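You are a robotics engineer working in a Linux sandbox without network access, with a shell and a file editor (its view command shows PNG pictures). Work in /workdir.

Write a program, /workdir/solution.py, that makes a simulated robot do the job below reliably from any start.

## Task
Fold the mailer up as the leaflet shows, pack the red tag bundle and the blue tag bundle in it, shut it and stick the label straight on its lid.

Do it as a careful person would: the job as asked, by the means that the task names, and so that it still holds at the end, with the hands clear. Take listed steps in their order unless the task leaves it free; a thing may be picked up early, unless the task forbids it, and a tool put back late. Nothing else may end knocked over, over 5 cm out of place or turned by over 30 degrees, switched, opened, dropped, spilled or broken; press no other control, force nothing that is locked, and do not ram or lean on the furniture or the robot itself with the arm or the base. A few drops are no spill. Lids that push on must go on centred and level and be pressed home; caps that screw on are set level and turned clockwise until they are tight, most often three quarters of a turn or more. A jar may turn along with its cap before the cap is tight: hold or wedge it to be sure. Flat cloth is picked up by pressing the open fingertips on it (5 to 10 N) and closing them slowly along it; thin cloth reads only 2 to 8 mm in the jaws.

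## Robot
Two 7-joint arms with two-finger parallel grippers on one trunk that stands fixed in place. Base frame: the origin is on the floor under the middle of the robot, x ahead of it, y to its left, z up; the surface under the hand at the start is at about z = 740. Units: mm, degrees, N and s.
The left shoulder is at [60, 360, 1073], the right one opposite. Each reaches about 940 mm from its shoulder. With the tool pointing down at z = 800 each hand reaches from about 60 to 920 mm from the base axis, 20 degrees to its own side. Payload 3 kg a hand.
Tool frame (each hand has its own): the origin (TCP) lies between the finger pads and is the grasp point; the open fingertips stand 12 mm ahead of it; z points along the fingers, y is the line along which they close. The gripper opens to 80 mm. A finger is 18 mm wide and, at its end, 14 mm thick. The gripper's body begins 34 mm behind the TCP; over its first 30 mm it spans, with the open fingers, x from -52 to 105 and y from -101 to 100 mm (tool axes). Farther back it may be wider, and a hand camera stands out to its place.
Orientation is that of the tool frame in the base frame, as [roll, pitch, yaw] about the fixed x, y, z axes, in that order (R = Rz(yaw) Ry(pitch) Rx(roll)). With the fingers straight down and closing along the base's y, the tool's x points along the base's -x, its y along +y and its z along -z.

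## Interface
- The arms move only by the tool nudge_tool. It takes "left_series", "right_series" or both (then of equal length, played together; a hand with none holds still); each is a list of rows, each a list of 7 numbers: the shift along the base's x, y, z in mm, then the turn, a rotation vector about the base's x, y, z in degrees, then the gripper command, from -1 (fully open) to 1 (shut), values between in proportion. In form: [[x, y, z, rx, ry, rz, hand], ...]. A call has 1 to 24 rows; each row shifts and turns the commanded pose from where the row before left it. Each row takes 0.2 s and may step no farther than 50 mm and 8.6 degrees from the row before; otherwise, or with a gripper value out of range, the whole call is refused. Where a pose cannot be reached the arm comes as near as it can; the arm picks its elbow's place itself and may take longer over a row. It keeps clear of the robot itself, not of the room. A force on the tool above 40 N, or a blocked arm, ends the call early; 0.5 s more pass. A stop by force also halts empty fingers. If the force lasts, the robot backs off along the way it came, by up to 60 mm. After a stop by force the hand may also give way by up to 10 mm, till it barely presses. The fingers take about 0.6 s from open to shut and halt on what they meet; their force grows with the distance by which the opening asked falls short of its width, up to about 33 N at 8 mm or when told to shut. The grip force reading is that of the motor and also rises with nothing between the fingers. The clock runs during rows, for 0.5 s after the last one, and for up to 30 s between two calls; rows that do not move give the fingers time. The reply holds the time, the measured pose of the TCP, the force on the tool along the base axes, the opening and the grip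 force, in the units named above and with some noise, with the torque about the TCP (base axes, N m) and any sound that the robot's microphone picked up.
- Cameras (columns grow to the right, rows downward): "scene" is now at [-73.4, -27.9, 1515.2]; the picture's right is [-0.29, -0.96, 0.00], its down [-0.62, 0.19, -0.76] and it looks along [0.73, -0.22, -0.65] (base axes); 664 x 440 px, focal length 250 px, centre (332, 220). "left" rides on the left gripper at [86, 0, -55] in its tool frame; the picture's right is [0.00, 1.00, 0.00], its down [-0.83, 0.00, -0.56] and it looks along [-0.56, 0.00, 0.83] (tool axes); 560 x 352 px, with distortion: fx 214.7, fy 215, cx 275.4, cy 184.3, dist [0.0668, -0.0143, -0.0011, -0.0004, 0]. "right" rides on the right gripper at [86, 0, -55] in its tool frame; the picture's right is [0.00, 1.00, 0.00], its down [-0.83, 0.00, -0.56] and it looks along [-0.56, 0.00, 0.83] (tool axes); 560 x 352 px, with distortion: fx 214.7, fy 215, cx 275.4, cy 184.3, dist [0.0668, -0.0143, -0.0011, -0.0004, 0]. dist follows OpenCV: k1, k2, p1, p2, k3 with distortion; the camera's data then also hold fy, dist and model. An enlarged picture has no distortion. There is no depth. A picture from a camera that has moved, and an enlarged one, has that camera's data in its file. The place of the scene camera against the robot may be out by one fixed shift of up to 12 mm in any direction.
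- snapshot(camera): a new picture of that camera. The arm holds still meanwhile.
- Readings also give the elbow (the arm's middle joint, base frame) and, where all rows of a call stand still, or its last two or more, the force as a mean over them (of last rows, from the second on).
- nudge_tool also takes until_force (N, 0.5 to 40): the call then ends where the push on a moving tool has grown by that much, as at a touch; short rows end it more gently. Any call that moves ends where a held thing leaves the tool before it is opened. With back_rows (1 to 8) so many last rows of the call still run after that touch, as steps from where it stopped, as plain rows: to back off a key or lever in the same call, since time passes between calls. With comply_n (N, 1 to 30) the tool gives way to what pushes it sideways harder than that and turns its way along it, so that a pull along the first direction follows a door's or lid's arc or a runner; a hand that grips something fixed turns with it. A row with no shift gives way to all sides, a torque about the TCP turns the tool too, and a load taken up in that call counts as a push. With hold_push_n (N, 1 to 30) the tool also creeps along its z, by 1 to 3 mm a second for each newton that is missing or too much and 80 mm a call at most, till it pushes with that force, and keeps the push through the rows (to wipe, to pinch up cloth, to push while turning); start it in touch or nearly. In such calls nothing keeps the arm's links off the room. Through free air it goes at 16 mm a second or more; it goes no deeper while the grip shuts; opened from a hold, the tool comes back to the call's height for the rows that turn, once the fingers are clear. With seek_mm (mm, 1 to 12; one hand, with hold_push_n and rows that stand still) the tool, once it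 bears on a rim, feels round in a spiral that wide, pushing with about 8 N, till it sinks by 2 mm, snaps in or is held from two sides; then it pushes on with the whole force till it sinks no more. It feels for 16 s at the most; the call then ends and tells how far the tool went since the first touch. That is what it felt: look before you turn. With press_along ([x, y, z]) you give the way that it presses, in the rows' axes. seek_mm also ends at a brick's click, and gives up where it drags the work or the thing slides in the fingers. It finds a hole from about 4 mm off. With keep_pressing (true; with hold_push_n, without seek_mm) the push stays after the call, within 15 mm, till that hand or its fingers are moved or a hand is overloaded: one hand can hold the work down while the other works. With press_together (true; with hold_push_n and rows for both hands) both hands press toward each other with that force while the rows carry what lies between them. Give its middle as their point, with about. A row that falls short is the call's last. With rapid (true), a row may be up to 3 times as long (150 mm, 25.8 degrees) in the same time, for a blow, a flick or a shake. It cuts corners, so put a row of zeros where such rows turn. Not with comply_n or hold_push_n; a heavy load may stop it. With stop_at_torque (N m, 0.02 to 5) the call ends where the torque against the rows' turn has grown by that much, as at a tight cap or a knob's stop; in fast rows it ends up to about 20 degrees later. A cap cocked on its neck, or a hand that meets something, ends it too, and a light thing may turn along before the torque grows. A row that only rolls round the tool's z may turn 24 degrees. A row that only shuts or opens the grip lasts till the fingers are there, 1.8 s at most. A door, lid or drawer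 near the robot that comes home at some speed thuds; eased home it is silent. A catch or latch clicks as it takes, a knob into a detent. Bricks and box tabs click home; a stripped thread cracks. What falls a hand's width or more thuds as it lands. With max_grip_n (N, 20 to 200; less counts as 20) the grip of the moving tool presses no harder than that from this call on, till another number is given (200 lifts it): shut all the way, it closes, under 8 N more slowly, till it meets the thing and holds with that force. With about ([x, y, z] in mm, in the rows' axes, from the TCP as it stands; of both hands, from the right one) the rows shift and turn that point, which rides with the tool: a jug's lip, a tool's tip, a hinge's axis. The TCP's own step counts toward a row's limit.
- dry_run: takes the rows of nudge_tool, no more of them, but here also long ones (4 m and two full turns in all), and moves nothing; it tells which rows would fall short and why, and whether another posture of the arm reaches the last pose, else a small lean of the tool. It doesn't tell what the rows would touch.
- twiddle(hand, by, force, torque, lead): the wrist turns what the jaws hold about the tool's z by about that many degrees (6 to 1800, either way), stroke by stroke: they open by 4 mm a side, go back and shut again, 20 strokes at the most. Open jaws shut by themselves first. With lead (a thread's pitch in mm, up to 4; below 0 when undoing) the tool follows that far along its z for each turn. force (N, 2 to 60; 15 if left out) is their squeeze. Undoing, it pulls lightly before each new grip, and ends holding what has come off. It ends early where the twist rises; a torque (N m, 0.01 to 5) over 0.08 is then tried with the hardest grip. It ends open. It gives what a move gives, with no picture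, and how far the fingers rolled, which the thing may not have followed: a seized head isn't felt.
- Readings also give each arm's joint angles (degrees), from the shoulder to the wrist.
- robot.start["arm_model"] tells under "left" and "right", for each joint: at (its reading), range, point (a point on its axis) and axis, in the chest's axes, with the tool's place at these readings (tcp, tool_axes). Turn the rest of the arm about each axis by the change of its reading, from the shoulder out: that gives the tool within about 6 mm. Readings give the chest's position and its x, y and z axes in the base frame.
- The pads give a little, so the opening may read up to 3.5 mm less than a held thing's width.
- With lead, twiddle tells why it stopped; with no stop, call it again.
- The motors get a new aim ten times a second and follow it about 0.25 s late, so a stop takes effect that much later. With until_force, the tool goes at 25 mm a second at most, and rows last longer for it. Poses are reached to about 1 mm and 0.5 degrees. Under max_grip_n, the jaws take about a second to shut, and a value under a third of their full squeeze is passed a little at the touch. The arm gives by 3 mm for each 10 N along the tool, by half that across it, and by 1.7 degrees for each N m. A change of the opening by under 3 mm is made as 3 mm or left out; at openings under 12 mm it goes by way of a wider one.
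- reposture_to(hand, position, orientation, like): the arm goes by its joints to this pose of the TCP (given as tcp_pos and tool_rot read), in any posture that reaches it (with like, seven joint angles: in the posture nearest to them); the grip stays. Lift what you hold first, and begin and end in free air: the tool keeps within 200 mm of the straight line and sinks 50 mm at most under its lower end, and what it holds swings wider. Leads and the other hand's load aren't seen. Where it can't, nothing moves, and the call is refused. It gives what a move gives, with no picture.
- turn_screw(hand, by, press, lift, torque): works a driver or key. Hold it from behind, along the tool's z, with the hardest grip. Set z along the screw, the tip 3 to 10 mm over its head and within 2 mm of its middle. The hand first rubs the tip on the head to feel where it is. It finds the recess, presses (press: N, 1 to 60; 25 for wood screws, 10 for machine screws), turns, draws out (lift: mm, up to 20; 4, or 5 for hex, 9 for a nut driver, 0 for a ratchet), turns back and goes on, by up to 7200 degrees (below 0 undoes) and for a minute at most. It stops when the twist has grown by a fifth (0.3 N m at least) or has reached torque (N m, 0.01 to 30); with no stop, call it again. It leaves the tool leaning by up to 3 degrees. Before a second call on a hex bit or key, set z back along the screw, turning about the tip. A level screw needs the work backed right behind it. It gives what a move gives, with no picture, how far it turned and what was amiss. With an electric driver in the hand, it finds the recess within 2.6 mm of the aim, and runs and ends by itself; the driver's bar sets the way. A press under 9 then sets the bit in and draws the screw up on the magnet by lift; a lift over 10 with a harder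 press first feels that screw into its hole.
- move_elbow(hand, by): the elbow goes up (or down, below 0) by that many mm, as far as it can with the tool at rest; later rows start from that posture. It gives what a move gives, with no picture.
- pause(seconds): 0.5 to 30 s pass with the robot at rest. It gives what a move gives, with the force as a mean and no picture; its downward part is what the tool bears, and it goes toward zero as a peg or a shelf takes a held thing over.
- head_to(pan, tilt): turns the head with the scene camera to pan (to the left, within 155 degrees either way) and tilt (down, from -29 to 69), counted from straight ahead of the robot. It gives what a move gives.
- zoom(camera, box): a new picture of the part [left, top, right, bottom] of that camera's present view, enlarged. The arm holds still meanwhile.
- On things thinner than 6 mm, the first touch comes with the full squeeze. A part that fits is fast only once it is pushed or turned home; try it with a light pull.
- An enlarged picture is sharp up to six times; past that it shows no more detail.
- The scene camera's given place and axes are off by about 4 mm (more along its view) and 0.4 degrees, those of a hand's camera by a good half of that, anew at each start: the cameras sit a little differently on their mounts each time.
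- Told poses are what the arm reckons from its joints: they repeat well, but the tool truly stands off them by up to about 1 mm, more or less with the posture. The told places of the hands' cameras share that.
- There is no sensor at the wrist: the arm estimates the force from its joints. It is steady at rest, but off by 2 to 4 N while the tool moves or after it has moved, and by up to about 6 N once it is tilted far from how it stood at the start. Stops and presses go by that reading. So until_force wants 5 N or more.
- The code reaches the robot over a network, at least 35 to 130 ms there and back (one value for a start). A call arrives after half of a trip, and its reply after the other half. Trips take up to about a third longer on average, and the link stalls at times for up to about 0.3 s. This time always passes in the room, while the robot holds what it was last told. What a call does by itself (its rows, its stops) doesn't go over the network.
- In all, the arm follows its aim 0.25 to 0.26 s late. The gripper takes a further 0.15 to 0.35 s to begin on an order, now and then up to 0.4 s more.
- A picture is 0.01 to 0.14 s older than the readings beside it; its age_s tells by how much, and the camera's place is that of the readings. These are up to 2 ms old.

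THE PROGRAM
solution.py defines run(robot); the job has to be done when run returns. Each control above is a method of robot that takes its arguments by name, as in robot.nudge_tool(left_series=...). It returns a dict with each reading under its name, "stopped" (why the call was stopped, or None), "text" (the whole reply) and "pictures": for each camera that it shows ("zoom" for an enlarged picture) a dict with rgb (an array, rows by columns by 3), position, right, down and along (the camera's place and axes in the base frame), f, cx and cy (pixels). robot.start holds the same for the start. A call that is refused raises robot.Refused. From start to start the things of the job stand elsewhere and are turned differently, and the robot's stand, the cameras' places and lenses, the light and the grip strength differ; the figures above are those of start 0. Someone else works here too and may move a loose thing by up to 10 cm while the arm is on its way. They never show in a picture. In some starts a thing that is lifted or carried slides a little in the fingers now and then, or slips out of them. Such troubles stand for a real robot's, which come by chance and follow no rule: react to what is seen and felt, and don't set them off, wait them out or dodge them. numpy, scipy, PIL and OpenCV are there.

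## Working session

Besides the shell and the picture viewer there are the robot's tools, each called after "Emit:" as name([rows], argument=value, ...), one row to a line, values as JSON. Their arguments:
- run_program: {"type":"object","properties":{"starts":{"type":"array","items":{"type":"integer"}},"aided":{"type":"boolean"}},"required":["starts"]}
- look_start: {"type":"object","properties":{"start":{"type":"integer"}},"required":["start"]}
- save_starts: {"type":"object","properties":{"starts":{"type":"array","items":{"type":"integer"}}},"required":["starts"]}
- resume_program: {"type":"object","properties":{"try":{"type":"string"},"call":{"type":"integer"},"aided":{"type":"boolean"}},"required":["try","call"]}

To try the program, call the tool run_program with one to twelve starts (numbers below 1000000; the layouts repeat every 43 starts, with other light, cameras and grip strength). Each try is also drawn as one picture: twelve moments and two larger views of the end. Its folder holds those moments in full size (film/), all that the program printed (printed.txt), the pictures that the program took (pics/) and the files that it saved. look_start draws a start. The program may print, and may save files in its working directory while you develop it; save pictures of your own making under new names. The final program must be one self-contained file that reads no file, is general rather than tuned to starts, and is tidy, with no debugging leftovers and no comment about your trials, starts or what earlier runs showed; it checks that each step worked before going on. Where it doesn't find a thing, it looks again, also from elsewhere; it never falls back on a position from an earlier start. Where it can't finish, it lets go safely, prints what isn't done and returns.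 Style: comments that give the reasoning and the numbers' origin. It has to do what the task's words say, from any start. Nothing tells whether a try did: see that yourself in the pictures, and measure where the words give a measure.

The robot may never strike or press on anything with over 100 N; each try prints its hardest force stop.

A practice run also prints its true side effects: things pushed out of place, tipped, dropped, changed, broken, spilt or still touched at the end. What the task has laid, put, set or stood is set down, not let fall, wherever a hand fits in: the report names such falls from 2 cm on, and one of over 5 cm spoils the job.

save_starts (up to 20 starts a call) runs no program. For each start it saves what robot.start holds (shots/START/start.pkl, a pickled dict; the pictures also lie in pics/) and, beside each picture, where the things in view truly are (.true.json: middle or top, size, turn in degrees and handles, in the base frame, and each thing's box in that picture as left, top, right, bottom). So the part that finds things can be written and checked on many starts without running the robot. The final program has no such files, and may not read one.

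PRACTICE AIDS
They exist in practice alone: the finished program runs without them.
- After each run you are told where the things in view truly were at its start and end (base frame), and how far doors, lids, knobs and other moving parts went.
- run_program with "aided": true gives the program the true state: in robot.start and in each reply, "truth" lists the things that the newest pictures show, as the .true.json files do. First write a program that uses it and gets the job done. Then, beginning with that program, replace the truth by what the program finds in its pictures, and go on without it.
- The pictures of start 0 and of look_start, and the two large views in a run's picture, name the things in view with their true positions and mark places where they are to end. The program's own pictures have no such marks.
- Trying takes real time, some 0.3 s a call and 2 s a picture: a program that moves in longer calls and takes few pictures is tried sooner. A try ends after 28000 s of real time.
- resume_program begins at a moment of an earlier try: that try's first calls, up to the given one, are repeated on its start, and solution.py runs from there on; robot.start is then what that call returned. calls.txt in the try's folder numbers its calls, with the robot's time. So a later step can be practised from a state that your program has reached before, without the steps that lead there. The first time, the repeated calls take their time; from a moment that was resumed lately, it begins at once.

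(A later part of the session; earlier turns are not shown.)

```bash
cd /workdir; wc -l src/*.py; cat src/f_finish.py
```

```text
   76 src/a_geometry.py
  100 src/b_card.py
  281 src/c_vision.py
  243 src/d_robot.py
  777 src/e_job.py
  270 src/f_finish.py
 1747 total
def lid_lines(lid, tuck):
    """(y, z) of the tuck flap's crease and the directions of lid and flap, with the lid `lid` degrees open."""
    along_lid, along_flap = np.array([-cos(lid), sin(lid)]), np.array([-cos(lid - tuck), sin(lid - tuck)])
    return np.array([DEPTH, RIM]) + LID * along_lid, along_lid, along_flap


def flap_pinch(box, lid, tuck, opening=0, distance=40):
    crease, _, along_flap = lid_lines(lid, tuck)
    y, z = crease + distance * along_flap
    return Section(box(20, 0), box.way(0, -1), box.way(1, 0)).pose(-y, z, 90 - lid + tuck, opening, pitch=10)


def span(box, lid, tuck, on_lid=40, opening=None, roll=None):
    """The rear fingertip on the lid, `on_lid` from the flap's crease, and the front one 25 mm down the flap."""
    crease, along_lid, along_flap = lid_lines(lid, tuck)
    rear = crease - on_lid * along_lid + HALF_CARD * along_lid[::-1] * (1, -1)
    gap = rear - (crease + 25 * along_flap + HALF_CARD * along_flap[::-1] * (1, -1))
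    opening = np.hypot(*gap) if opening is None else opening
    roll = np.degrees(np.arctan2(gap[1], gap[0])) if roll is None else roll
    return Section(box(0, 0), box.way(0, -1), box.way(1, 0)).pose(
        -rear[0], rear[1], roll, opening, -opening / 2, TIP + 9 * sin(12), pitch=12)


LABEL_PITCH = -45   # the wrist leans to the left: off the wall, and bent enough however the feeder is turned
LABEL_X = 20.5      # the leaflet shows the label this far right of the lid's middle
LID_TOP = RIM + HALF_CARD


def label_end(frame, z, fold, roll, opening=0, pitch=LABEL_PITCH, deeper=0):
    """The lower pad under the free end of a label that lies at height z and is bent up by `fold`.

    The label bends 28 mm from that end, which rests 11 mm up the pad, or so much `deeper`.
    """
    section = Section(frame(0, -14.2, z - HALF_CARD), frame.way(0, 1), frame.way(1, 0))
    return section.arc(28.3, fold, -roll, opening, -opening / 2, TIP - 11 - deeper, pitch)


def label_slope(frame, z, slope, roll, pitch=LABEL_PITCH, deeper=0):
    """The same pinch on a label that touches only with its far edge and rises from there by `slope`."""
    section = Section(frame(0, 42.5, z - HALF_CARD), frame.way(0, 1), frame.way(1, 0))
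    return section.arc(85, slope, -roll, 0, 0, TIP - 11 - deeper, pitch)


def inching(start, end):
    """Openings for rows in which one pad has to stay put: the fingers may lag the arm by 0.75 s."""
    return np.repeat(steps(start, end, 4), 4)


class Job(Folding):
    """Shutting and labelling, and the order of it all."""

    def anchor(self):
        """Hold the box down with the left fingertips on the outer edge of its left wall, clear of the lid."""
        arms = self.arms
        for _ in range(3):
            self.set_wings()
            # With less lean the two wrists meet; with more, the box creeps out from under the fingertips.
            axes = downward(self.box.way(-1, 0), self.box.way(-1, 0), 38)
            at = lambda z: Pose(self.box(-WIDTH, 0, z), axes, 76).backed(TIP)
            arms.swing_to('left', at(130).shifted(self.box.way(-40, 0)), AT_ANCHOR)
            arms.settle('left', at(68))
            if self.unmoved('right'):
                arms.go('left', [at(52)] * 2, step=3)       # presses with about 15 N
                return
            self.weigh_anchor()
        raise Trouble('the box does not stay in its place')

    def weigh_anchor(self):
        self.arms.go('left', [self.arms.aim['left'].raised(z) for z in (22, 112)])

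    def crease_tuck(self):
        """Fold the tuck flap forward. The lid leans back meanwhile, which spares the wrist that much roll."""
        arms = self.arms
        self.anchor()
        box = self.box
        arms.swing_to('right', flap_pinch(box, 90, 0, distance=110), AT_TUCK)
        arms.go('right', [flap_pinch(box, 90, 0, 60, 90), flap_pinch(box, 90, 0, 60)])
        arms.grip('right', 0)
        self.pinches('right', 'tuck flap')
        arms.go('right', [flap_pinch(box, 90 + 50 * fold / 107, fold) for fold in steps(0, 107, 7)])
        arms.wait(2)
        arms.go('right', [flap_pinch(box, np.interp(fold, (62, 107), (90, 140)), fold) for fold in steps(107, 62, 7)]
                + [flap_pinch(box, 90, 62, 30)] * 3 + [flap_pinch(box, 96, 62, 50, 85)])
        self.folds.update(lid=-14, tuck=57)
        self.weigh_anchor()
        self.rest('right')
        self.rest('left')

    def lower_lid(self):
        """Draw the lid forward, bend the tuck flap in between two fingertips, feed it behind the front wall."""
        arms, box, bent = self.arms, self.box, 120
        pull, first = lambda lid: span(box, lid, 60, 9, 80, -15), 102 - self.folds['lid']
        arms.swing_to('right', pull(114).raised(70), (18, 32, 0, 92, 16, 60, -65))
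        arms.go('right', [pull(first).raised(40)] + [pull(lid) for lid in (first, *steps(first, 43, 5))])
        arms.go('right', [span(box, 42, 45, opening=80), span(box, 42, 45)])
        arms.go('right', [span(box, np.interp(tuck, (45, bent), (42, 35)), tuck) for tuck in steps(45, bent, 6)])
        arms.go('right', [span(box, lid, bent) for lid in steps(35, 21, 2)])
        # The flap's tip is 13 mm in. The front finger swings off it while the rear one takes the lid on down.
        press = lambda lid: span(box, lid, bent, opening=np.interp(lid, (4, 12), (20, 54)),
                                 roll=np.interp(lid, (2, 15, 21), (0, -18, 12)))
        arms.go('right', [press(21)] * 2 + [press(lid) for lid in (*steps(21, 15, 1.5), *steps(15, -4, 2))])
        arms.go('right', press(0).raised(15))

    def shut(self):
        arms = self.arms
        for _ in range(3):
            self.anchor()
            jammed = True
            with contextlib.suppress(Trouble):
                self.lower_lid()
                jammed = False
            arms.go('right', [arms.aim['right'].opened(70).raised(z) for z in (0, 0, 150)])
            self.weigh_anchor()
            self.rest('left')
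            arms.go('right', [self.over_flap('right', 230)] * 2)
            # A lid whose flap has missed springs far up. The last 10 degrees do not show in the outline.
            view = arms.look('right')
            fit = max((Fit([view], MAILER, self.box, {**self.folds, 'lid': lid, 'tuck': 90}, {'lid': 15, 'tuck': 15})
                       for lid in (80, 60, 40, 20)), key=Fit.merit)
            self.box, self.folds = fit.frame, fit.folds
            if self.folds['lid'] > 72 and not jammed:
                self.folds.update(lid=90, tuck=90)
                return
        raise Trouble('the lid does not stay shut')

    def find_label(self):
        """Look at the label from above; if it is not there, look for it anew."""
        for _ in range(2):
            self.rest('right')
            self.arms.go('right', [Pose(self.label(0, -20, 200), downward(-Y), 80)] * 2)
            found = see_label(self.arms.look('right'), self.edge)
            self.rest('right')
            if found:
                self.label = found
                return
            self.seek_label()

    def take_label(self):
        """Lift the label's free end on the lower pad till it lies flat there, pinch it and peel the label off."""
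        arms, roll = self.arms, 30
        lift = lambda fold, opening: label_end(self.label, FEEDER_HEIGHT, fold, roll, opening)
        for _ in range(4):
            self.find_label()
            outside = lift(-15, 60).shifted(self.label.way(0, -25))
            arms.swing_to('right', outside.raised(55), arms.roomy_posture('right', outside.raised(35)))
            check = fit_label(arms.look('right'), self.label, FEEDER_HEIGHT)
            if check.support < 10 or check.frame.gap(self.label, 40) > 10:      # it has been moved meanwhile
                continue
            arms.settle('right', outside)
            arms.go('right', [lift(fold, 60) for fold in (-15, *steps(-15, 90 - roll, 8))], step=8)
            arms.go('right', [lift(90 - roll, opening) for opening in inching(60, 0)])
            arms.go('right', [label_slope(self.label, FEEDER_HEIGHT, slope, roll) for slope in (22, 35, 50)], step=5)
            arms.go('right', [arms.aim['right'].shifted(self.label.way(0, -15, z)) for z in (25, 25)], step=10)
            view = arms.look('right')
            bed = np.array([self.label(x, y, FEEDER_HEIGHT) for x in range(-20, 21, 5) for y in range(10, 36, 5)])
            if view.sample(view.paper, view.project(bed)).mean() < .4:
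                return
        raise Trouble('the label does not come off the feeder')

    def label_place(self):
        return Frame(*self.box(LABEL_X, 0)[:2], self.box.yaw)

    def sight_label(self):
        """Measure the box and how the label sits in the pinch, both in one picture from the left hand."""
        arms = self.arms
        # Its face is square to that camera, with the table behind it.
        shown = Pose((max(430, self.edge + 70), -130, TABLE + 200), downward(-X, -Y, 40), 0)
        arms.swing_to('right', shown, AT_REST)
        for aside in (30, 90):
            arms.go('left', [Pose(shown.place + (aside, 150, 130), downward(Y, Y, 15), 80)] * 2)
            # Seen as if the hand held it flat on the table, it is measured like anything that lies there.
            view = self.measure('left').views[0].carried(arms.pose('right'), label_slope(Frame(0, 0, 0), 0, 0, 90))
            fit = max((fit_label(view, Frame(-40 * sin(skew), 40 * cos(skew) - 40, skew), 0) for skew in (0, -18, 18)),
                      key=lambda fit: fit.support)
            if fit.support >= 15:
                self.rest('left')
                return fit
        raise Trouble('the label does not show in the hand')

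    def bring_label(self):
        """Hold the label over its place. Gives the frame to lay it in, the most roll, and how it is held."""
        arms = self.arms
        for _ in range(3):
            # The hand makes up for what the label has slid and turned in the pinch.
            held = self.sight_label().frame
            x, y, _ = held.to_own(Z * TABLE - Y * 42.5)
            goal, pitch, deeper = Frame(*self.label_place()(x, 0)[:2], self.box.yaw), LABEL_PITCH - wrap(held.yaw), y + 42.5
            roll = np.interp(pitch, (-70, -45), (48, 58))       # the low side of the hand just clears the table
            over = label_slope(goal, LID_TOP + 30, 32, roll, pitch, deeper)
            arms.swing_to('right', over.raised(45), arms.roomy_posture('right', over))
            arms.go('right', [over] * 2)
            if self.unmoved('right'):
                return goal, roll, pitch, deeper
            arms.go('right', over.raised(100))
        raise Trouble('the box does not stay in its place')

    def stick_label(self):
        """Touch the lid with the label's far edge, roll the label down on it and get the pad off the glue."""
        arms, (goal, most, pitch, deeper) = self.arms, self.bring_label()
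        slope = lambda z, angle: label_slope(goal, LID_TOP + z, angle, most, pitch, deeper)
        end = lambda fold, roll, opening, z=0, share=1: label_end(goal, LID_TOP + z, fold, roll, opening, pitch, deeper * share)
        # Until its far part lies on the lid, the label would turn on an opened pad. Bent this steeply, it gets
        # there as soon as the back of the lower finger does, whose corner is 11 mm from the bend.
        steep = np.clip(np.degrees(np.arctan2(FINGER, 11 - deeper)), 50, 85)
        arms.settle('right', slope(15, 37))
        arms.go('right', [slope(0, angle) for angle in steps(40, 20, 3)] + [
            end(fold, min(90 - fold, most), 0, z) for fold, z in ((38, 9), (19 + steep / 2, 5), (steep, 2), (steep, -1))],
            step=3, swing=4)
        # The glue holds on the pad about as well as on the lid. So the hand stands up until the free fingertip
        # holds the label down, and only then does the other finger draw away.
        arms.go('right', [end(steep, 90 - steep, opening, -.5) for opening in inching(0, 40)]
                + [end(steep + (28 - steep) * t, 90 - steep + (steep - 95.5) * t, 40, 0, 1 - t) for t in steps(0, 1, .1)])
        holding = arms.aim['right']
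        away = holding.axes[:, 1] * np.sign(holding.axes[:, 1] @ goal.way(0, -1))
        arms.go('right', [holding.shifted(away * (opening - 40) / 2).opened(opening) for opening in (*steps(40, 70, 3), 70, 70)])
        arms.go('right', [arms.aim['right'].raised(z) for z in (10, 25, 55, 85)])

    def smooth_label(self):
        """Press the label on at six places, with about 10 N each."""
        arms = self.arms
        press = lambda x, z, opening: Pose(self.box(LABEL_X + x, 0, LID_TOP + z + TIP), downward(self.box.way(1, 0)), opening)
        above = lambda: self.over_flap('right', 170).shifted(self.box.way(-80, 0))
        arms.swing_to('right', above(), AT_REST)       # the elbow comes in from the wall
        arms.wait(.5)
        self.measure('right')
        for x, opening in ((-15, 50), (15, 50), (15, 0), (-15, 0)):
            arms.settle('right', press(x, 12, opening))
            arms.go('right', [press(x, -5, opening)] * 3 + [press(x, 12, opening)], step=3)
        arms.go('right', [above()] * 2)
        fit = fit_label(self.measure('right').views[0], self.label_place(), LID_TOP)
        self.rest('right')
        if fit.support < 20 or fit.frame.gap(self.label_place(), 50) > 15:
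            raise Trouble('the label does not lie straight in its place')

    def let_go(self):
        """Set down a bundle that is still held, then open both hands and lift them clear."""
        arms = self.arms
        failures = (Trouble, arms.robot.Refused)
        arms.sync(*HANDS)
        with contextlib.suppress(*failures):
            if self.holds_bundle():
                arms.feel('left', arms.aim['left'].raised(TABLE + TIP + 5 - arms.aim['left'].place[2]))
        for hand in HANDS:
            with contextlib.suppress(*failures):
                held = arms.aim[hand].opened(min(arms.opening(hand) + 20, 80))
                clear = held.backed(40)
                arms.go(hand, [held] * 4 + [clear, clear.raised(max(TABLE + 260 - clear.place[2], 0))], step=20)

    def plan(self):
        """The steps in the leaflet's order, each with the part of the job that it belongs to."""
        side = lambda hand: [(f'the {hand} wall', step, hand)
                             for step in (self.ears, self.raise_side, self.roll_side, self.lock_side)]
        return [('finding the things', self.survey), ('making room', self.park_bundles),
                *[('the front wall', step) for step in (self.get_hold, self.front_wall, self.take_lid, self.crease_front)],
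                ('the back wall', self.back_wall), *side('right'), ('the left wall', self.change_sides), *side('left'),
                ("the lid's wings", self.wings), ('the tuck flap', self.crease_tuck),
                ('packing the bundles', self.fill), ('shutting the lid', self.shut),
                *[('the label', step) for step in (self.take_label, self.stick_label, self.smooth_label)]]


def run(robot):
    job = Job(robot)
    plan = job.plan()
    for done, (_, step, *arguments) in enumerate(plan):
        try:
            step(*arguments)
        except (Trouble, robot.Refused) as trouble:
            job.let_go()
            print(f"Stopped: {trouble}. Not done: {', '.join(dict.fromkeys(part for part, *_ in plan[done:]))}.")
            return
```

```bash
cd /workdir; tail -n 70 runs/196_start79/log.txt | cut -c1-260; ls runs/196_start79 | head -50
```

```text
  115 measure r err 2.1,-0.4,-0.1 n228 b0.00  | BW=89 L=3 RFE=-26
  129 measure r err 2.7,0.1,-0.1 n241 b0.00 RBE~73 RFE~83 | BW=87 L=4 RBE=76 RFE=84
129 ears r [-1.6  0.3 -0.2]
136 lift_flap r
  138 measure r err 1.3,-0.2,-0.3 n167 b0.00 RO~45 | BW=88 L=4 RBE=83 RFE=84 ROW=43
138 raise_side r [-2.1 -1.2 -0.2]
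144 roll_side r
   !145 heard: click, click
  TAB r 10.2 z27.9 e-1.1 F [2.1 0.3 1.3] w10.9 O90.1 T79.9 I99.2 tab80.8 b88.8 f88.0 l4.0
149 lock_side r
  155 measure r err 1.2,-0.3,-0.1 n196 b0.00  | BW=90 FW=88 RBE=90 RFE=89 RIW=90 ROW=90 RWT=89
  158 unmoved r True
159 take_tuck r
159 change_sides
  161 measure l err 0.9,-0.2,0.2 n169 b0.00  | LFE=-26 RBE=90 RWT=89
  175 measure l err 0.6,0.2,-0.0 n191 b0.00 LBE~75 LFE~84 | LBE=73 LFE=82 L=3 RBE=89 RWT=89
175 ears l [-0.5  2.2  0.1]
182 lift_flap l
  184 measure l err 0.1,0.0,0.2 n146 b0.00 LO~46 | BW=89 LOW=42 LWT=6 L=3 RBE=90 RIW=90 RWT=89
184 raise_side l [-0.7 -0.9 -0. ]
190 roll_side l
  TAB l 10.2 z29.4 e0.4 F [2.6 1.6 1.1] w10.6 O89.6 T79.3 I99.9 tab80.9 b88.0 f87.7 l4.7
   !193 heard: click, click
195 lock_side l
  198 measure l err 0.6,-0.6,0.4 n105 b0.00  | LBE=90 LFE=90 LIW=89 LOW=90 LWT=91 RBE=90 RWT=89
204 wing l
  208 unmoved l True
209 take_tuck l
  211 measure r err 1.7,-0.3,0.4 n150 b0.00  | LBE=90 LLW=88 LWT=91 RBE=90 RFE=90 RIW=90 ROW=90 RWT=89
217 wing r
218 wings
  222 measure r err -0.3,1.2,0.3 n209 b0.00 RW~89 LW~88 L~3 | BW=90 FW=90 LIW=89 LLW=88 LOW=90 LWT=90 RIW=90 RLW=90 RWT=89
223 put_back
223 set_wings
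  226 unmoved r True
227 anchor
236 crease_tuck q [ -3. -21.   2. 147.   1.  54.  -2.]
  242 take_bundle r -1.8,1.7,-0.0 w37.6
  245 measure r err -1.3,-0.0,0.3 n292 b0.00  | FW=90 LBE=90 LFE=90 LIW=89 LOW=90 LWT=90 RLW=75
  248 measure r err -1.2,0.3,0.5 n258 b0.00  | FW=90 LFE=90 LIW=89 LWT=90 L=-12 RBE=90 RFE=90 RIW=90 RLW=75 ROW=90 RWT=89
  250 measure l err 0.7,0.6,0.3 n142 b0.00  | FW=90 LFE=90 LIW=89 LWT=90 L=-12 RBE=90 RFE=90 RIW=90 RLW=75 ROW=90 RWT=89
255 pack r
  257 measure l err 0.7,0.6,-0.1 n318 b0.00  | BW=91 FW=90 LIW=89 LLW=88 LOW=90 LWT=90 L=-12 RIW=90 RLW=75 RWT=89 TF=58
  264 take_bundle b -1.0,1.5,0.3 w38.9
   !265 row 6 (left hand): the held thing left the tool; 
  268 measure r err -1.5,0.2,-0.2 n290 b0.00  | FW=90 LBE=90 LFE=90 LIW=89 LOW=90 LWT=90 RLW=75
270 pack b
  272 measure l err 0.7,0.4,0.0 n300 b0.00  | BW=91 FW=90 LIW=89 LLW=88 LWT=90 L=-12 RIW=90 RLW=75 ROW=90 RWT=89 TF=58
  282 take_bundle b -0.9,1.9,0.6 w38.9
  285 measure r err -1.6,-0.1,-0.3 n286 b0.00  | FW=90 LBE=90 LFE=90 LIW=89 LOW=90 LWT=90 RLW=75
  288 measure r err -1.4,-0.4,0.2 n244 b0.00  | FW=90 LBE=90 LFE=90 LIW=89 LLW=88 LOW=90 LWT=90 L=-12 RFE=90 RIW=90 RWT=89
  290 measure l err 0.7,0.9,-0.2 n132 b0.00  | FW=90 LBE=90 LFE=90 LIW=89 LLW=88 LOW=90 LWT=90 L=-12 RFE=90 RIW=90 RWT=89
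295 pack b
  297 measure l err 0.4,0.4,0.2 n306 b0.00  | BW=91 FW=90 LIW=89 LLW=88 LWT=90 L=-12 RIW=90 RLW=75 ROW=90 RWT=89 TF=58
297 fill
  301 measure r err -0.4,1.1,0.2 n339 b0.00 RW~75 LW~87 L~-17 | BW=91 FW=90 LIW=89 LLW=88 LOW=90 LWT=90 L=-12 RIW=90 RLW=75 RWT=89 TF=58
302 put_back
308 wing r
  312 measure r err -1.0,1.5,-0.2 n269 b0.01 RW~90 LW~-48 L~-16 | BW=91 FW=90 LLW=88 LWT=90 L=-12 RFE=90 RIW=90 RLW=90 ROW=90 RWT=89 TF=58
315 carry_box
  317 measure r err -0.3,1.0,0.4 n310 b0.00 RW~90 LW~-57 L~-16 | BW=91 FW=90 LIW=89 LLW=88 LWT=90 L=-12 RIW=90 RLW=90 ROW=90 RWT=89 TF=58
318 put_back
   refused 318 it found no way there; nothing moved
   !320 left hand out of reach, approached as far as the arm can: row 3 (row 3: the arm is stretched; short by 10.0 mm and 0.0 degrees)
TROUBLE 320 the left hand stopped: out of reach [('shut', 1584), ('anchor', 1533), ('set_wings', 1476), ('wing', 1450), ('swing_to', 641), ('try_swing', 659), ('g', 1802)]
left [-146.5  134.3  144.6] [-0.6 -4.3 -0.1] 79.9 [10. 83. -0. 24. 62. 96. 85.]
right [179.3  -0.  290.1] [ 0.9 -0.5  1.3] 56.1 [  2.  -6.  14. 132.   2.  54. -57.]
BW=91 FW=90 LIW=89 LLW=88 LOW=90 LWT=90 L=-12 RLW=90 RWT=89 TF=58
BW=91 FW=90 LIW=89 LLW=88 LOW=90 LWT=90 L=-12 RLW=90 RWT=89 TF=58
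BW=91 LFE=90 LIW=89 LLW=88 LOW=90 LWT=90 L=-12 RLW=90 RWT=89 TF=58
calls.txt
film
film.png
log.txt
p_end_left.png
p_end_right.png
p_end_scene.png
pics
printed.txt
solution.py
state_009_survey.pkl
state_015_take_bundle.pkl
state_025_take_bundle.pkl
state_030_park_bundles.pkl
state_033_follow_blank.pkl
state_036_follow_blank.pkl
state_044_follow_blank.pkl
state_047_follow_blank.pkl
state_054_bring_to_edge.pkl
state_054_follow_blank.pkl
state_065_calibrate.pkl
state_070_unmoved.pkl
state_079_get_hold.pkl
state_079_hook_front.pkl
state_083_front_wall.pkl
state_086_measure.pkl
state_088_take_lid.pkl
state_098_crease_front.pkl
state_105_measure.pkl
state_112_renew_hold.pkl
state_113_back_wall.pkl
state_115_measure.pkl
state_129_ears.pkl
state_129_measure.pkl
state_136_lift_flap.pkl
state_138_measure.pkl
state_138_raise_side.pkl
state_144_roll_side.pkl
state_149_lock_side.pkl
state_155_measure.pkl
state_158_unmoved.pkl
state_159_change_sides.pkl
state_159_take_tuck.pkl
state_161_measure.pkl
state_175_ears.pkl
state_175_measure.pkl
state_182_lift_flap.pkl
state_184_measure.pkl
state_184_raise_side.pkl
state_190_roll_side.pkl
```

```bash
cd /workdir; cat src/e_job.py | sed -n 1,400p
```

```text
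# ------------------------------------------------------------------ the job

SIDE = {'right': 1, 'left': -1}
OTHER = {'right': 'left', 'left': 'right'}
GRIP_X = 50.0       # the front wall and the tuck flap are pinched this far from the middle
BUNDLE_GRIP = 20    # N; the lightest grip that the robot offers


class Bench:
    """What is known about the table, and the ways to find out."""

    def __init__(self, robot):
        self.arms = Arms(robot)
        self.box, self.folds, self.bundles = None, {}, {}
        self.edge = self.leaflet = self.label = self.whole_view = None

    def rest(self, hand, height=290):
        self.arms.swing_to(hand, at_rest(hand, height), AT_REST)

    def overview(self):
        """The work area from the head; hands that are 460 mm up hide none of it."""
        for hand in HANDS:
            self.rest(hand, 460)
        if self.whole_view is None:
            self.arms.call('head_to', pan=0, tilt=48)
            self.whole_view = self.arms.look('scene')
        return self.arms.zoom(self.whole_view, np.array([580, -40, TABLE]), 680)

    def hand_views(self):
        """Pictures from both hands that cover the work area between them."""
        for hand, y, camera in (('left', 330, Y), ('right', -330, -Y), ('left', 330, -X), ('right', -330, -X)):
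            self.rest(hand)
            self.arms.go(hand, Pose((500, y, TABLE + 290), downward(camera), 80))
            view = self.arms.look(hand)
            self.rest(hand)
            yield view

    def seek(self, what, see, view=None):
        """The first thing that `see` finds, from the head or else from the hands."""
        found = see(view or self.overview())
        views = self.hand_views()
        while not found:
            view = next(views, None)
            if view is None:
                raise Trouble(f'the {what} is nowhere to be seen')
            found = see(view)
        return found

    def seek_blank(self, view=None):
        self.box = self.seek('flat mailer', lambda v: see_blank(v, self.edge), view).frame

    def seek_label(self, view=None):
        self.label = self.seek('label', lambda v: see_label(v, self.edge), view)

    def seek_bundle(self, colour, view=None):
        # Farther left than the left hand's resting place stand other red and blue things.
        self.bundles[colour] = self.seek(colour + ' bundle', lambda v: next(
            (frame for frame in see_bundles(v, colour, self.edge) if frame.y < 560), None), view)

    def survey(self):
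        view = self.overview()
        self.edge = self.seek("table's edge", see_edge, view)
        self.leaflet = see_leaflet(view, self.edge)
        self.seek_blank(view)
        self.seek_label(view)
        for colour in ('red', 'blue'):
            self.seek_bundle(colour, view)
        # The head's camera may be out by 20 mm, a hand's by a quarter of that.
        rough = self.edge
        self.edge = next((x for x in map(see_edge, self.hand_views()) if x and abs(x - rough) < 45), None)
        if self.edge is None:
            raise Trouble("the hands' cameras do not find the table's edge where the head's does")

    def calibrate(self):
        """Find how each hand's camera sits, from the flat blank seen with the hand turned two ways.

        Tells whether the blank lay still meanwhile.
        """
        views = []
        self.rest('right')
        for hand in HANDS:
            for camera in (-SIDE[hand] * Y, -X):
                self.arms.go(hand, [Pose(self.box(0, 40, 170) + 30 * camera, downward(camera), 80)] * 2)
                views.append(self.arms.look(hand))
            self.rest(hand)
        fit = Fit(views, MAILER, self.box, mounts=('left', 'left', 'right', 'right'))
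        if fit.support < 600 or fit.bare > .02:
            return False
        self.box = fit.frame
        self.arms.mounts.update(fit.mounts)
        return True

    def measure(self, hand, **loose):
        """Bring the mailer's place and the named folds up to date from where that hand is."""
        loose = {name.replace('_', ' '): spread for name, spread in loose.items()}
        # A fold that has been worked is known to a few degrees; an untouched one is flat.
        loose = {**{name: 3 for name in self.folds}, **loose}
        folds = {name: self.folds.get(name, 0) for name in loose}
        view = self.arms.look(hand)
        fit = Fit([view], MAILER, self.box, folds, loose, reaches=(24, 12, 6, 3, 2))
        if fit.support < 90 or fit.bare > .03:      # it may have been moved: try from where most card shows, too
            start, _ = search(view, view.card - view.table.astype(float), MAILER, folds, self.box, 130, 40)
            other = Fit([view], MAILER, start, folds, loose, reaches=(24, 12, 6, 3, 2))
            fit = max(fit, other, key=Fit.merit)
        if fit.support < 40 or fit.bare > .1:
            raise Trouble('the mailer is not as it should be by now')
        self.box, self.folds = fit.frame, fit.folds
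        return fit

    def unmoved(self, *hands):
        """Whether the mailer still lies where it was measured, as seen from a hand that is about to touch it."""
        fit = Fit([self.arms.look(hand) for hand in hands], MAILER, self.box, self.folds)
        return fit.support >= 25 and fit.bare < .05 and fit.frame.gap(self.box) < 12

    def has_left(self, view, fold, was):
        """Whether the card is gone from where it would stand out, were that fold still at the angle `was`."""
        then, now = (view.cover(MAILER.polygons(self.box, folds)) for folds in ({**self.folds, fold: was}, self.folds))
        beyond = (then > now) & view.clear
        return beyond.sum() > 100 and view.card[beyond].mean() < .5

    def look_down(self, hand, **loose):
        """Measure the mailer from above the upright lid, whose flap reaches up to 214 mm."""
        self.arms.go(hand, [Pose(self.box(0, 0, 260), downward(self.box.way(0, -1)), 80)] * 2)
        return self.measure(hand, **loose)

    def watch(self):
        """Measure the mailer from the right hand's resting place, which is out of the left hand's way."""
        self.arms.go('right', Pose(at_rest('right', 290).place, downward(-Y), 80))
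        self.measure('right')

    def carry_box(self, goal):
        """Take the box to another place by its finished right wall, gripped in front of the wing."""
        arms, start = self.arms, self.box
        grip = lambda box, opening=0, height=44: wall_grip(box, 'right', opening, height, -36)
        arms.go('right', [grip(start, 30, 245), grip(start, 30, 90), grip(start, 30)] + [grip(start)] * 4)
        arms.go('right', [grip(start.toward(goal, t)) for t in steps(0, 1, .1)])
        arms.go('right', [grip(goal, 30)] * 3 + [grip(goal, 30, 245)])
        self.box = goal


class Bundles(Bench):
    """Moving the tag bundles."""

    def bundle_grip(self, bundle, offset):
        """The left hand's grip across a bundle, `offset` from its middle toward the camera's end."""
        bearing = np.degrees(np.arctan2(*(bundle.origin - SHOULDER['left'])[1::-1]))
        # The last joint is in the middle of its range with the camera 140 degrees round from the arm.
        camera = heading(bearing + 140 + wrap(bundle.yaw - bearing - 140, 180))
        for lean in (0, 8, 15, 22):     # a far bundle is reached with the wrist leaning back
            axes = downward(camera, camera * np.sign(camera @ -heading(bearing)), lean)
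            pose = Pose(bundle(0, 0, 5 + TIP * cos(lean) + 9 * sin(lean)) + camera * offset, axes, 70)
            if max(stretch('left', pose), stretch('left', pose.raised(120))) < 700:
                break
        return pose

    def holds_bundle(self):
        return self.arms.aim['left'].opening == 0 and 32 < self.arms.opening('left') < 46

    def sight_bundle(self, colour, offset, height):
        """Look at a bundle from that height over its grip; tells whether it lies where it was last seen."""
        last = self.bundles[colour]
        self.arms.settle('left', self.bundle_grip(last, offset).raised(height))
        near = [frame for frame in see_bundles(self.arms.look('left'), colour, self.edge) if frame.gap(last, 0) < 150]
        if near:
            self.bundles[colour] = Frame(near[0].x, near[0].y, last.yaw + wrap(near[0].yaw - last.yaw, 180))
        elif height > 100:
            self.seek_bundle(colour)
        return bool(near) and self.bundles[colour].gap(last, 46) < height / 4

    def take_bundle(self, colour, offset):
        """Pick it up; gives the grip as it would be with the bundle lying at the base's origin."""
        arms = self.arms
        for _ in range(8):
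            if not (self.sight_bundle(colour, offset, 120) and self.sight_bundle(colour, offset, 40)):
                continue
            bundle = self.bundles[colour]
            grip = self.bundle_grip(bundle, offset)
            with contextlib.suppress(Trouble):      # a finger that lands on it shows in the opening below
                arms.go('left', [grip.raised(25), grip, grip], step=10)
                arms.grip('left', 0, 5, max_grip_n=BUNDLE_GRIP)
            if self.holds_bundle():
                own = Frame(bundle.x, bundle.y, bundle.yaw + 180 * (grip.axes[:, 0] @ bundle.way(1, 0) < 0))
                return Pose(own.to_own(grip.place), own.axes.T @ grip.axes, 0)
            self.drop_grip(70)
        raise Trouble(f'the {colour} bundle could not be gripped')

    @staticmethod
    def carrying(grip, frame, height):
        """The hand's pose that has the bundle at that frame, with its underside so high."""
        return Pose(frame.to_base(grip.place) + Z * height, frame.axes @ grip.axes, 0)

    def drop_grip(self, opening):
        self.arms.grip('left', opening)
        self.arms.go('left', self.arms.aim['left'].raised(120), max_grip_n=200)

    def park_bundles(self):
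        """Set both bundles down to the left of where the mailer is folded."""
        # Another job's parts lie there, from 108 to 302 mm behind the table's edge. The strip before them
        # serves unless it is too near the shoulder for the elbow; then the strip behind them is within reach.
        if self.edge > 360:
            slots = [Frame(self.edge + 52, y, 90) for y in (490, 380)]
        else:
            slots = [Frame(self.edge + 365, y, 180) for y in (420, 340)]
        for colour, slot in zip(sorted(self.bundles, key=lambda c: self.bundles[c].gap(slots[0], 0)), slots):
            for _ in range(4):
                grip = self.take_bundle(colour, 0)
                # Low, so that a slip is harmless, but over the other bundle; first to the strip, then along it.
                way = [self.arms.aim['left'].raised(26),
                       self.carrying(grip, Frame(slot.x, min(self.bundles[colour].y, slot.y), slot.yaw), 26),
                       self.carrying(grip, slot, 26)]
                self.arms.go('left', way, step=30)
                if self.holds_bundle():
                    self.arms.go('left', [self.carrying(grip, slot, .5)] * 2, step=6)
                    self.drop_grip(60)
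                    self.bundles[colour] = slot
                    break
                self.drop_grip(60)
                self.seek_bundle(colour)
            else:
                raise Trouble(f'the {colour} bundle keeps slipping out')

    def pack(self, colour, x):
        """Lay a bundle on the mailer's floor, lengthwise from front to back, at that x."""
        arms = self.arms
        # Gripped near its front end, the hand stays clear of the lid.
        grip = self.take_bundle(colour, 30)
        at = lambda x, y, z: self.carrying(grip, Frame(*self.box(x, y)[:2], self.box.yaw - 90), z)
        lifted = arms.aim['left'].raised(26)
        arms.go('left', [lifted, lifted.shifted(Y * min(0, 270 - lifted.place[1]))], step=30)
        self.watch()
        arms.go('left', [at(-190, -30, 26), at(-150, -70, 80), at(x, -57, 80)], step=30)
        if self.holds_bundle():
            self.watch()        # the bundle would hide a box that has been moved away from the left camera
            arms.go('left', [at(x, -57, 80)] * 2, step=30)
            self.measure('left')
            # The palm meets the front wall's top with the bundle 6 mm over the floor. A bundle that has slid
            # forward in the fingers lands on that wall instead, and is tried again farther in.
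            for y in (3, 10, 17):
                arms.go('left', [at(x, y - 30, 78), at(x, y, 74), at(x, y, 74)], step=20)
                arms.feel('left', at(x, y, 8.5))
                if arms.aim['left'].place[2] < at(x, y, 40).place[2]:
                    break
            else:
                raise Trouble(f'the {colour} bundle does not go into the box')
            # Pushed against the back wall, it leaves room for the tuck flap.
            arms.go('left', [arms.aim['left'].shifted(self.box.way(0, 6, .5))] * 2, step=3)
            arms.grip('left', 45)
        arms.go('left', [at(x, y, z).opened(45) for y, z in ((3, 70), (-20, 230))], max_grip_n=200)

    def fill(self):
        """Pack until both bundles are seen in the box."""
        inside = dict.fromkeys(('red', 'blue'))
        for _ in range(6):
            colour = next(colour for colour, x in inside.items() if x is None)
            # The hand reaches 102 mm to either side of a bundle, lower than the walls' tops.
            if (abs(self.box.to_own(self.bundles[colour].origin)[:2]) < (200, 165)).all():
                self.look_down('right')
                self.carry_box(Frame(*self.box(0, 100)[:2], self.box.yaw))
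                self.rest('right')
            self.pack(colour, -30 if any(x is not None and x > 0 for x in inside.values()) else 30)
            view = self.look_down('left').views[0]
            inside = {colour: see_packed(view, colour, self.box) for colour in inside}
            if None not in inside.values():
                return
            self.rest('left')
            if inside[colour] is None:
                self.seek_bundle(colour)
        raise Trouble('the bundles keep slipping out')


def front_pinch(box, fold, opening=0, height=0, tip=0):
    """The right hand's pinch on the front wall; `tip` raises the floor about the back crease."""
    crease = box(GRIP_X, DEPTH - 2 * DEPTH * cos(tip), height + 2 * DEPTH * sin(tip))
    return Section(crease, box.way(0, 1), box.way(1, 0)).arc(47, fold, fold - 90, opening)


def front_hook(box, fold, out=0):
    """The lower pad under the blank's front edge, which is lifted by `fold` about the back crease."""
    section = Section(box(GRIP_X, DEPTH), box.way(0, 1), box.way(1, 0))
    return section.arc(165 + out, fold, np.interp(fold, (0, 9), (-21, -27)), 56, -28, TIP - 15)


def front_rub(box, fold, out=0):
    """The same from the bare table: the pad's very end pushes on that edge, 3 mm or 7 N, till it gets under it."""
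    by = lambda folds, values: np.interp(fold, folds, values)
    section, opening = Section(box(GRIP_X, DEPTH), box.way(0, 1), box.way(1, 0)), by((30, 58), (80, 56))
    return section.arc(165 + out - by((0, 2, 25, 45), (3, 4, 4, 0)), fold, by((13, 35), (-2.6, -27)),
                       opening, -opening / 2, TIP - by((25, 50), (1, 12)))


def tuck_pinch(box, hand, fold, opening=0, height=0, back=0, lag=0, pitch=14, x=GRIP_X):
    """A pinch 40 mm up the tuck flap, with the back wall and the lid in one plane at `fold`.

    The flap trails that plane by `lag` degrees; `back` withdraws the hand along the flap.
    """
    s = SIDE[hand]
    section = Section(box(s * x, DEPTH, height), box.way(0, -1), box.way(s, 0))
    u = -(WALL + LID) * cos(fold) - (40 + back) * cos(fold - lag)
    h = (WALL + LID) * sin(fold) + (40 + back) * sin(fold - lag)
    return section.pose(u, h + HALF_CARD, fold - lag - 90, opening, pitch=pitch)


def holder(box, hand, opening=0, height=0):
    """The pinch that holds the lid upright, with the wrist leaning away from the other hand.

    The lid's crease gives by 4 degrees, so the back wall then leans out by 2 or 3: the side walls'
    tops only fit between front and back wall while these do not lean in.
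    """
    return tuck_pinch(box, hand, 90.3, opening, height, lag=-1.2, pitch=25)


def ear_pose(box, hand, end, wall, fold, radius, height, opening, across=0, ahead=0, yaw=None, pitch=0):
    """A tool point (see Section.pose) on an ear, `radius` from its crease and `height` up the wall.

    `end` is 1 for the back wall and -1 for the front one, which stands at `wall` degrees.
    """
    s, yaw = SIDE[hand], fold if yaw is None else yaw
    up = box.way(0, end * cos(wall), sin(wall))
    along = lambda a: box.way(s * cos(a), -end * sin(wall) * sin(a), cos(wall) * sin(a))
    axes = tool_axes(-up * cos(pitch) - along(yaw) * sin(pitch), end * along(yaw))
    point = box(85 * s, DEPTH * end, HALF_CARD) + up * height + along(fold) * radius
    return Pose(point - along(yaw - 90) * across - axes[:, 2] * ahead, axes, opening)


def wall_grip(box, hand, opening=0, height=44, y=-8):
    return Pose(box(85 * SIDE[hand], y, height), downward(box.way(0, -1)), opening)


class Folding(Bundles):
    """Folding the blank into an open box.

    A crease keeps about two thirds of what it is bent beyond 14 degrees, so whatever has to
    stand by itself is bent well past its place and then let back.
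    """

    def pinches(self, hand, what):
        if not 1.5 < self.arms.opening(hand) < 6:       # the card reads 2.8 mm, empty jaws 0
            raise Trouble(f'the {hand} hand has not got the {what}')

    def stations(self):
        """Where the mailer lies for the first folds, for its right side and for its left side."""
        # 590 mm out, both arms work round it with room to spare; a forearm passes up to 210 mm behind it.
        x = min(590, self.leaflet - 228)
        # The feeder ends 75 mm left of the label; at the three stations the right hand reaches out that low
        # by 215, 335 and 205 mm.
        clear = self.label.y + 75 + 10
        return (Frame(490 + (self.edge - 285) * .35, max(0, clear + 215), -22),
                Frame(x, max(50, clear + 335), -62), Frame(x, max(-50, clear + 205), -108))

    def slide_blank(self, goal, near, straight):
        """Drag the blank with one fingertip pair of each hand until it is that near to the goal."""
        # Leaning outward keeps the wrists apart; leaning more, the left camera would graze the parts beside it.
        arms, lean = self.arms, {'left': 10, 'right': 16}
        for _ in range(12):
            middle, target = self.box(0, 40), goal(0, 40)     # 105 mm round this point there is card all over
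            way, twist = target - middle, wrap(goal.yaw - self.box.yaw)
            if abs(way[0]) < near and abs(way[1]) < 2 * near and abs(twist) < straight:
                return
            # The card lags the fingers by a tenth of the way and a quarter of the turn.
            length = np.linalg.norm(way)
            way *= 1 + min(.1 * length + 4, 12) / max(length, 4)
            twist = np.clip(1.25 * twist + 8 * np.sign(twist) * (abs(twist) > 4), -70, 70) * (abs(twist) > straight / 2)

            # Where the right hand would meet the feeder, it pulls alone, at the middle.
            alone = np.linalg.norm(middle - 105 * heading(90 - twist / 2) - 55 * Y - self.label(0, 40)) < 205
            twist, aside = (0, {'left': 105 * Y + 10 * Z, 'right': 105 * Y}) if alone else (twist, dict.fromkeys(HANDS, 0))

            def hands(shares, z):
                return {hand: [Pose(middle + way * t - SIDE[hand] * 105 * heading(90 + twist * (t - .5)) + aside[hand] + Z * z,
                                    downward(-SIDE[hand] * Y, -SIDE[hand] * Y, lean[hand]), 0) for t in shares] for hand in HANDS}

            arms.move(**hands([0, 0], 150))
            if self.follow_blank() > 15:        # it has been moved meanwhile
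                continue
            arms.move(**hands([0, 0], 23))
            arms.sync(*HANDS)
            arms.move(**hands([0, 0], 14.3), step=3)      # 2.5 mm into the card presses with about 8 N
            with contextlib.suppress(Trouble):      # a stroke that is cut short only leaves more for the next
                arms.move(**hands(steps(0, 1, 8 / (length + 105 * abs(np.radians(twist)) + 1)), 14.3))
            arms.move(**{hand: arms.aim[hand].raised(10) for hand in HANDS}, step=4)
            arms.move(**{hand: [arms.aim[hand].raised(125)] * 2 for hand in HANDS})
            turned = Frame(0, 0, self.box.yaw + .75 * twist)
            middle = (arms.aim['left'].place + arms.aim['right'].place) / 2 - aside['right']
            self.box = Frame(*(middle - .07 * way - turned.way(0, 40))[:2], turned.yaw)
            self.follow_blank()
        raise Trouble('the blank does not slide into place')

    def follow_blank(self):
        """Find the blank under the raised hands; gives how far it lay from where it was thought to."""
        views, guess = [self.arms.look(hand) for hand in HANDS], self.box
        start, _ = search(views[0], views[0].card - views[0].table.astype(float), MAILER, {}, guess, 120, 40)
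        fit = Fit(views, MAILER, start)
        if fit.support > 140 and fit.bare < .04:
            self.box = fit.frame
        else:
            self.seek_blank()
        return self.box.gap(guess)

    def bring_to_edge(self):
        """A flat card cannot be pinched off the table, so slide its front wall out over the edge."""
```

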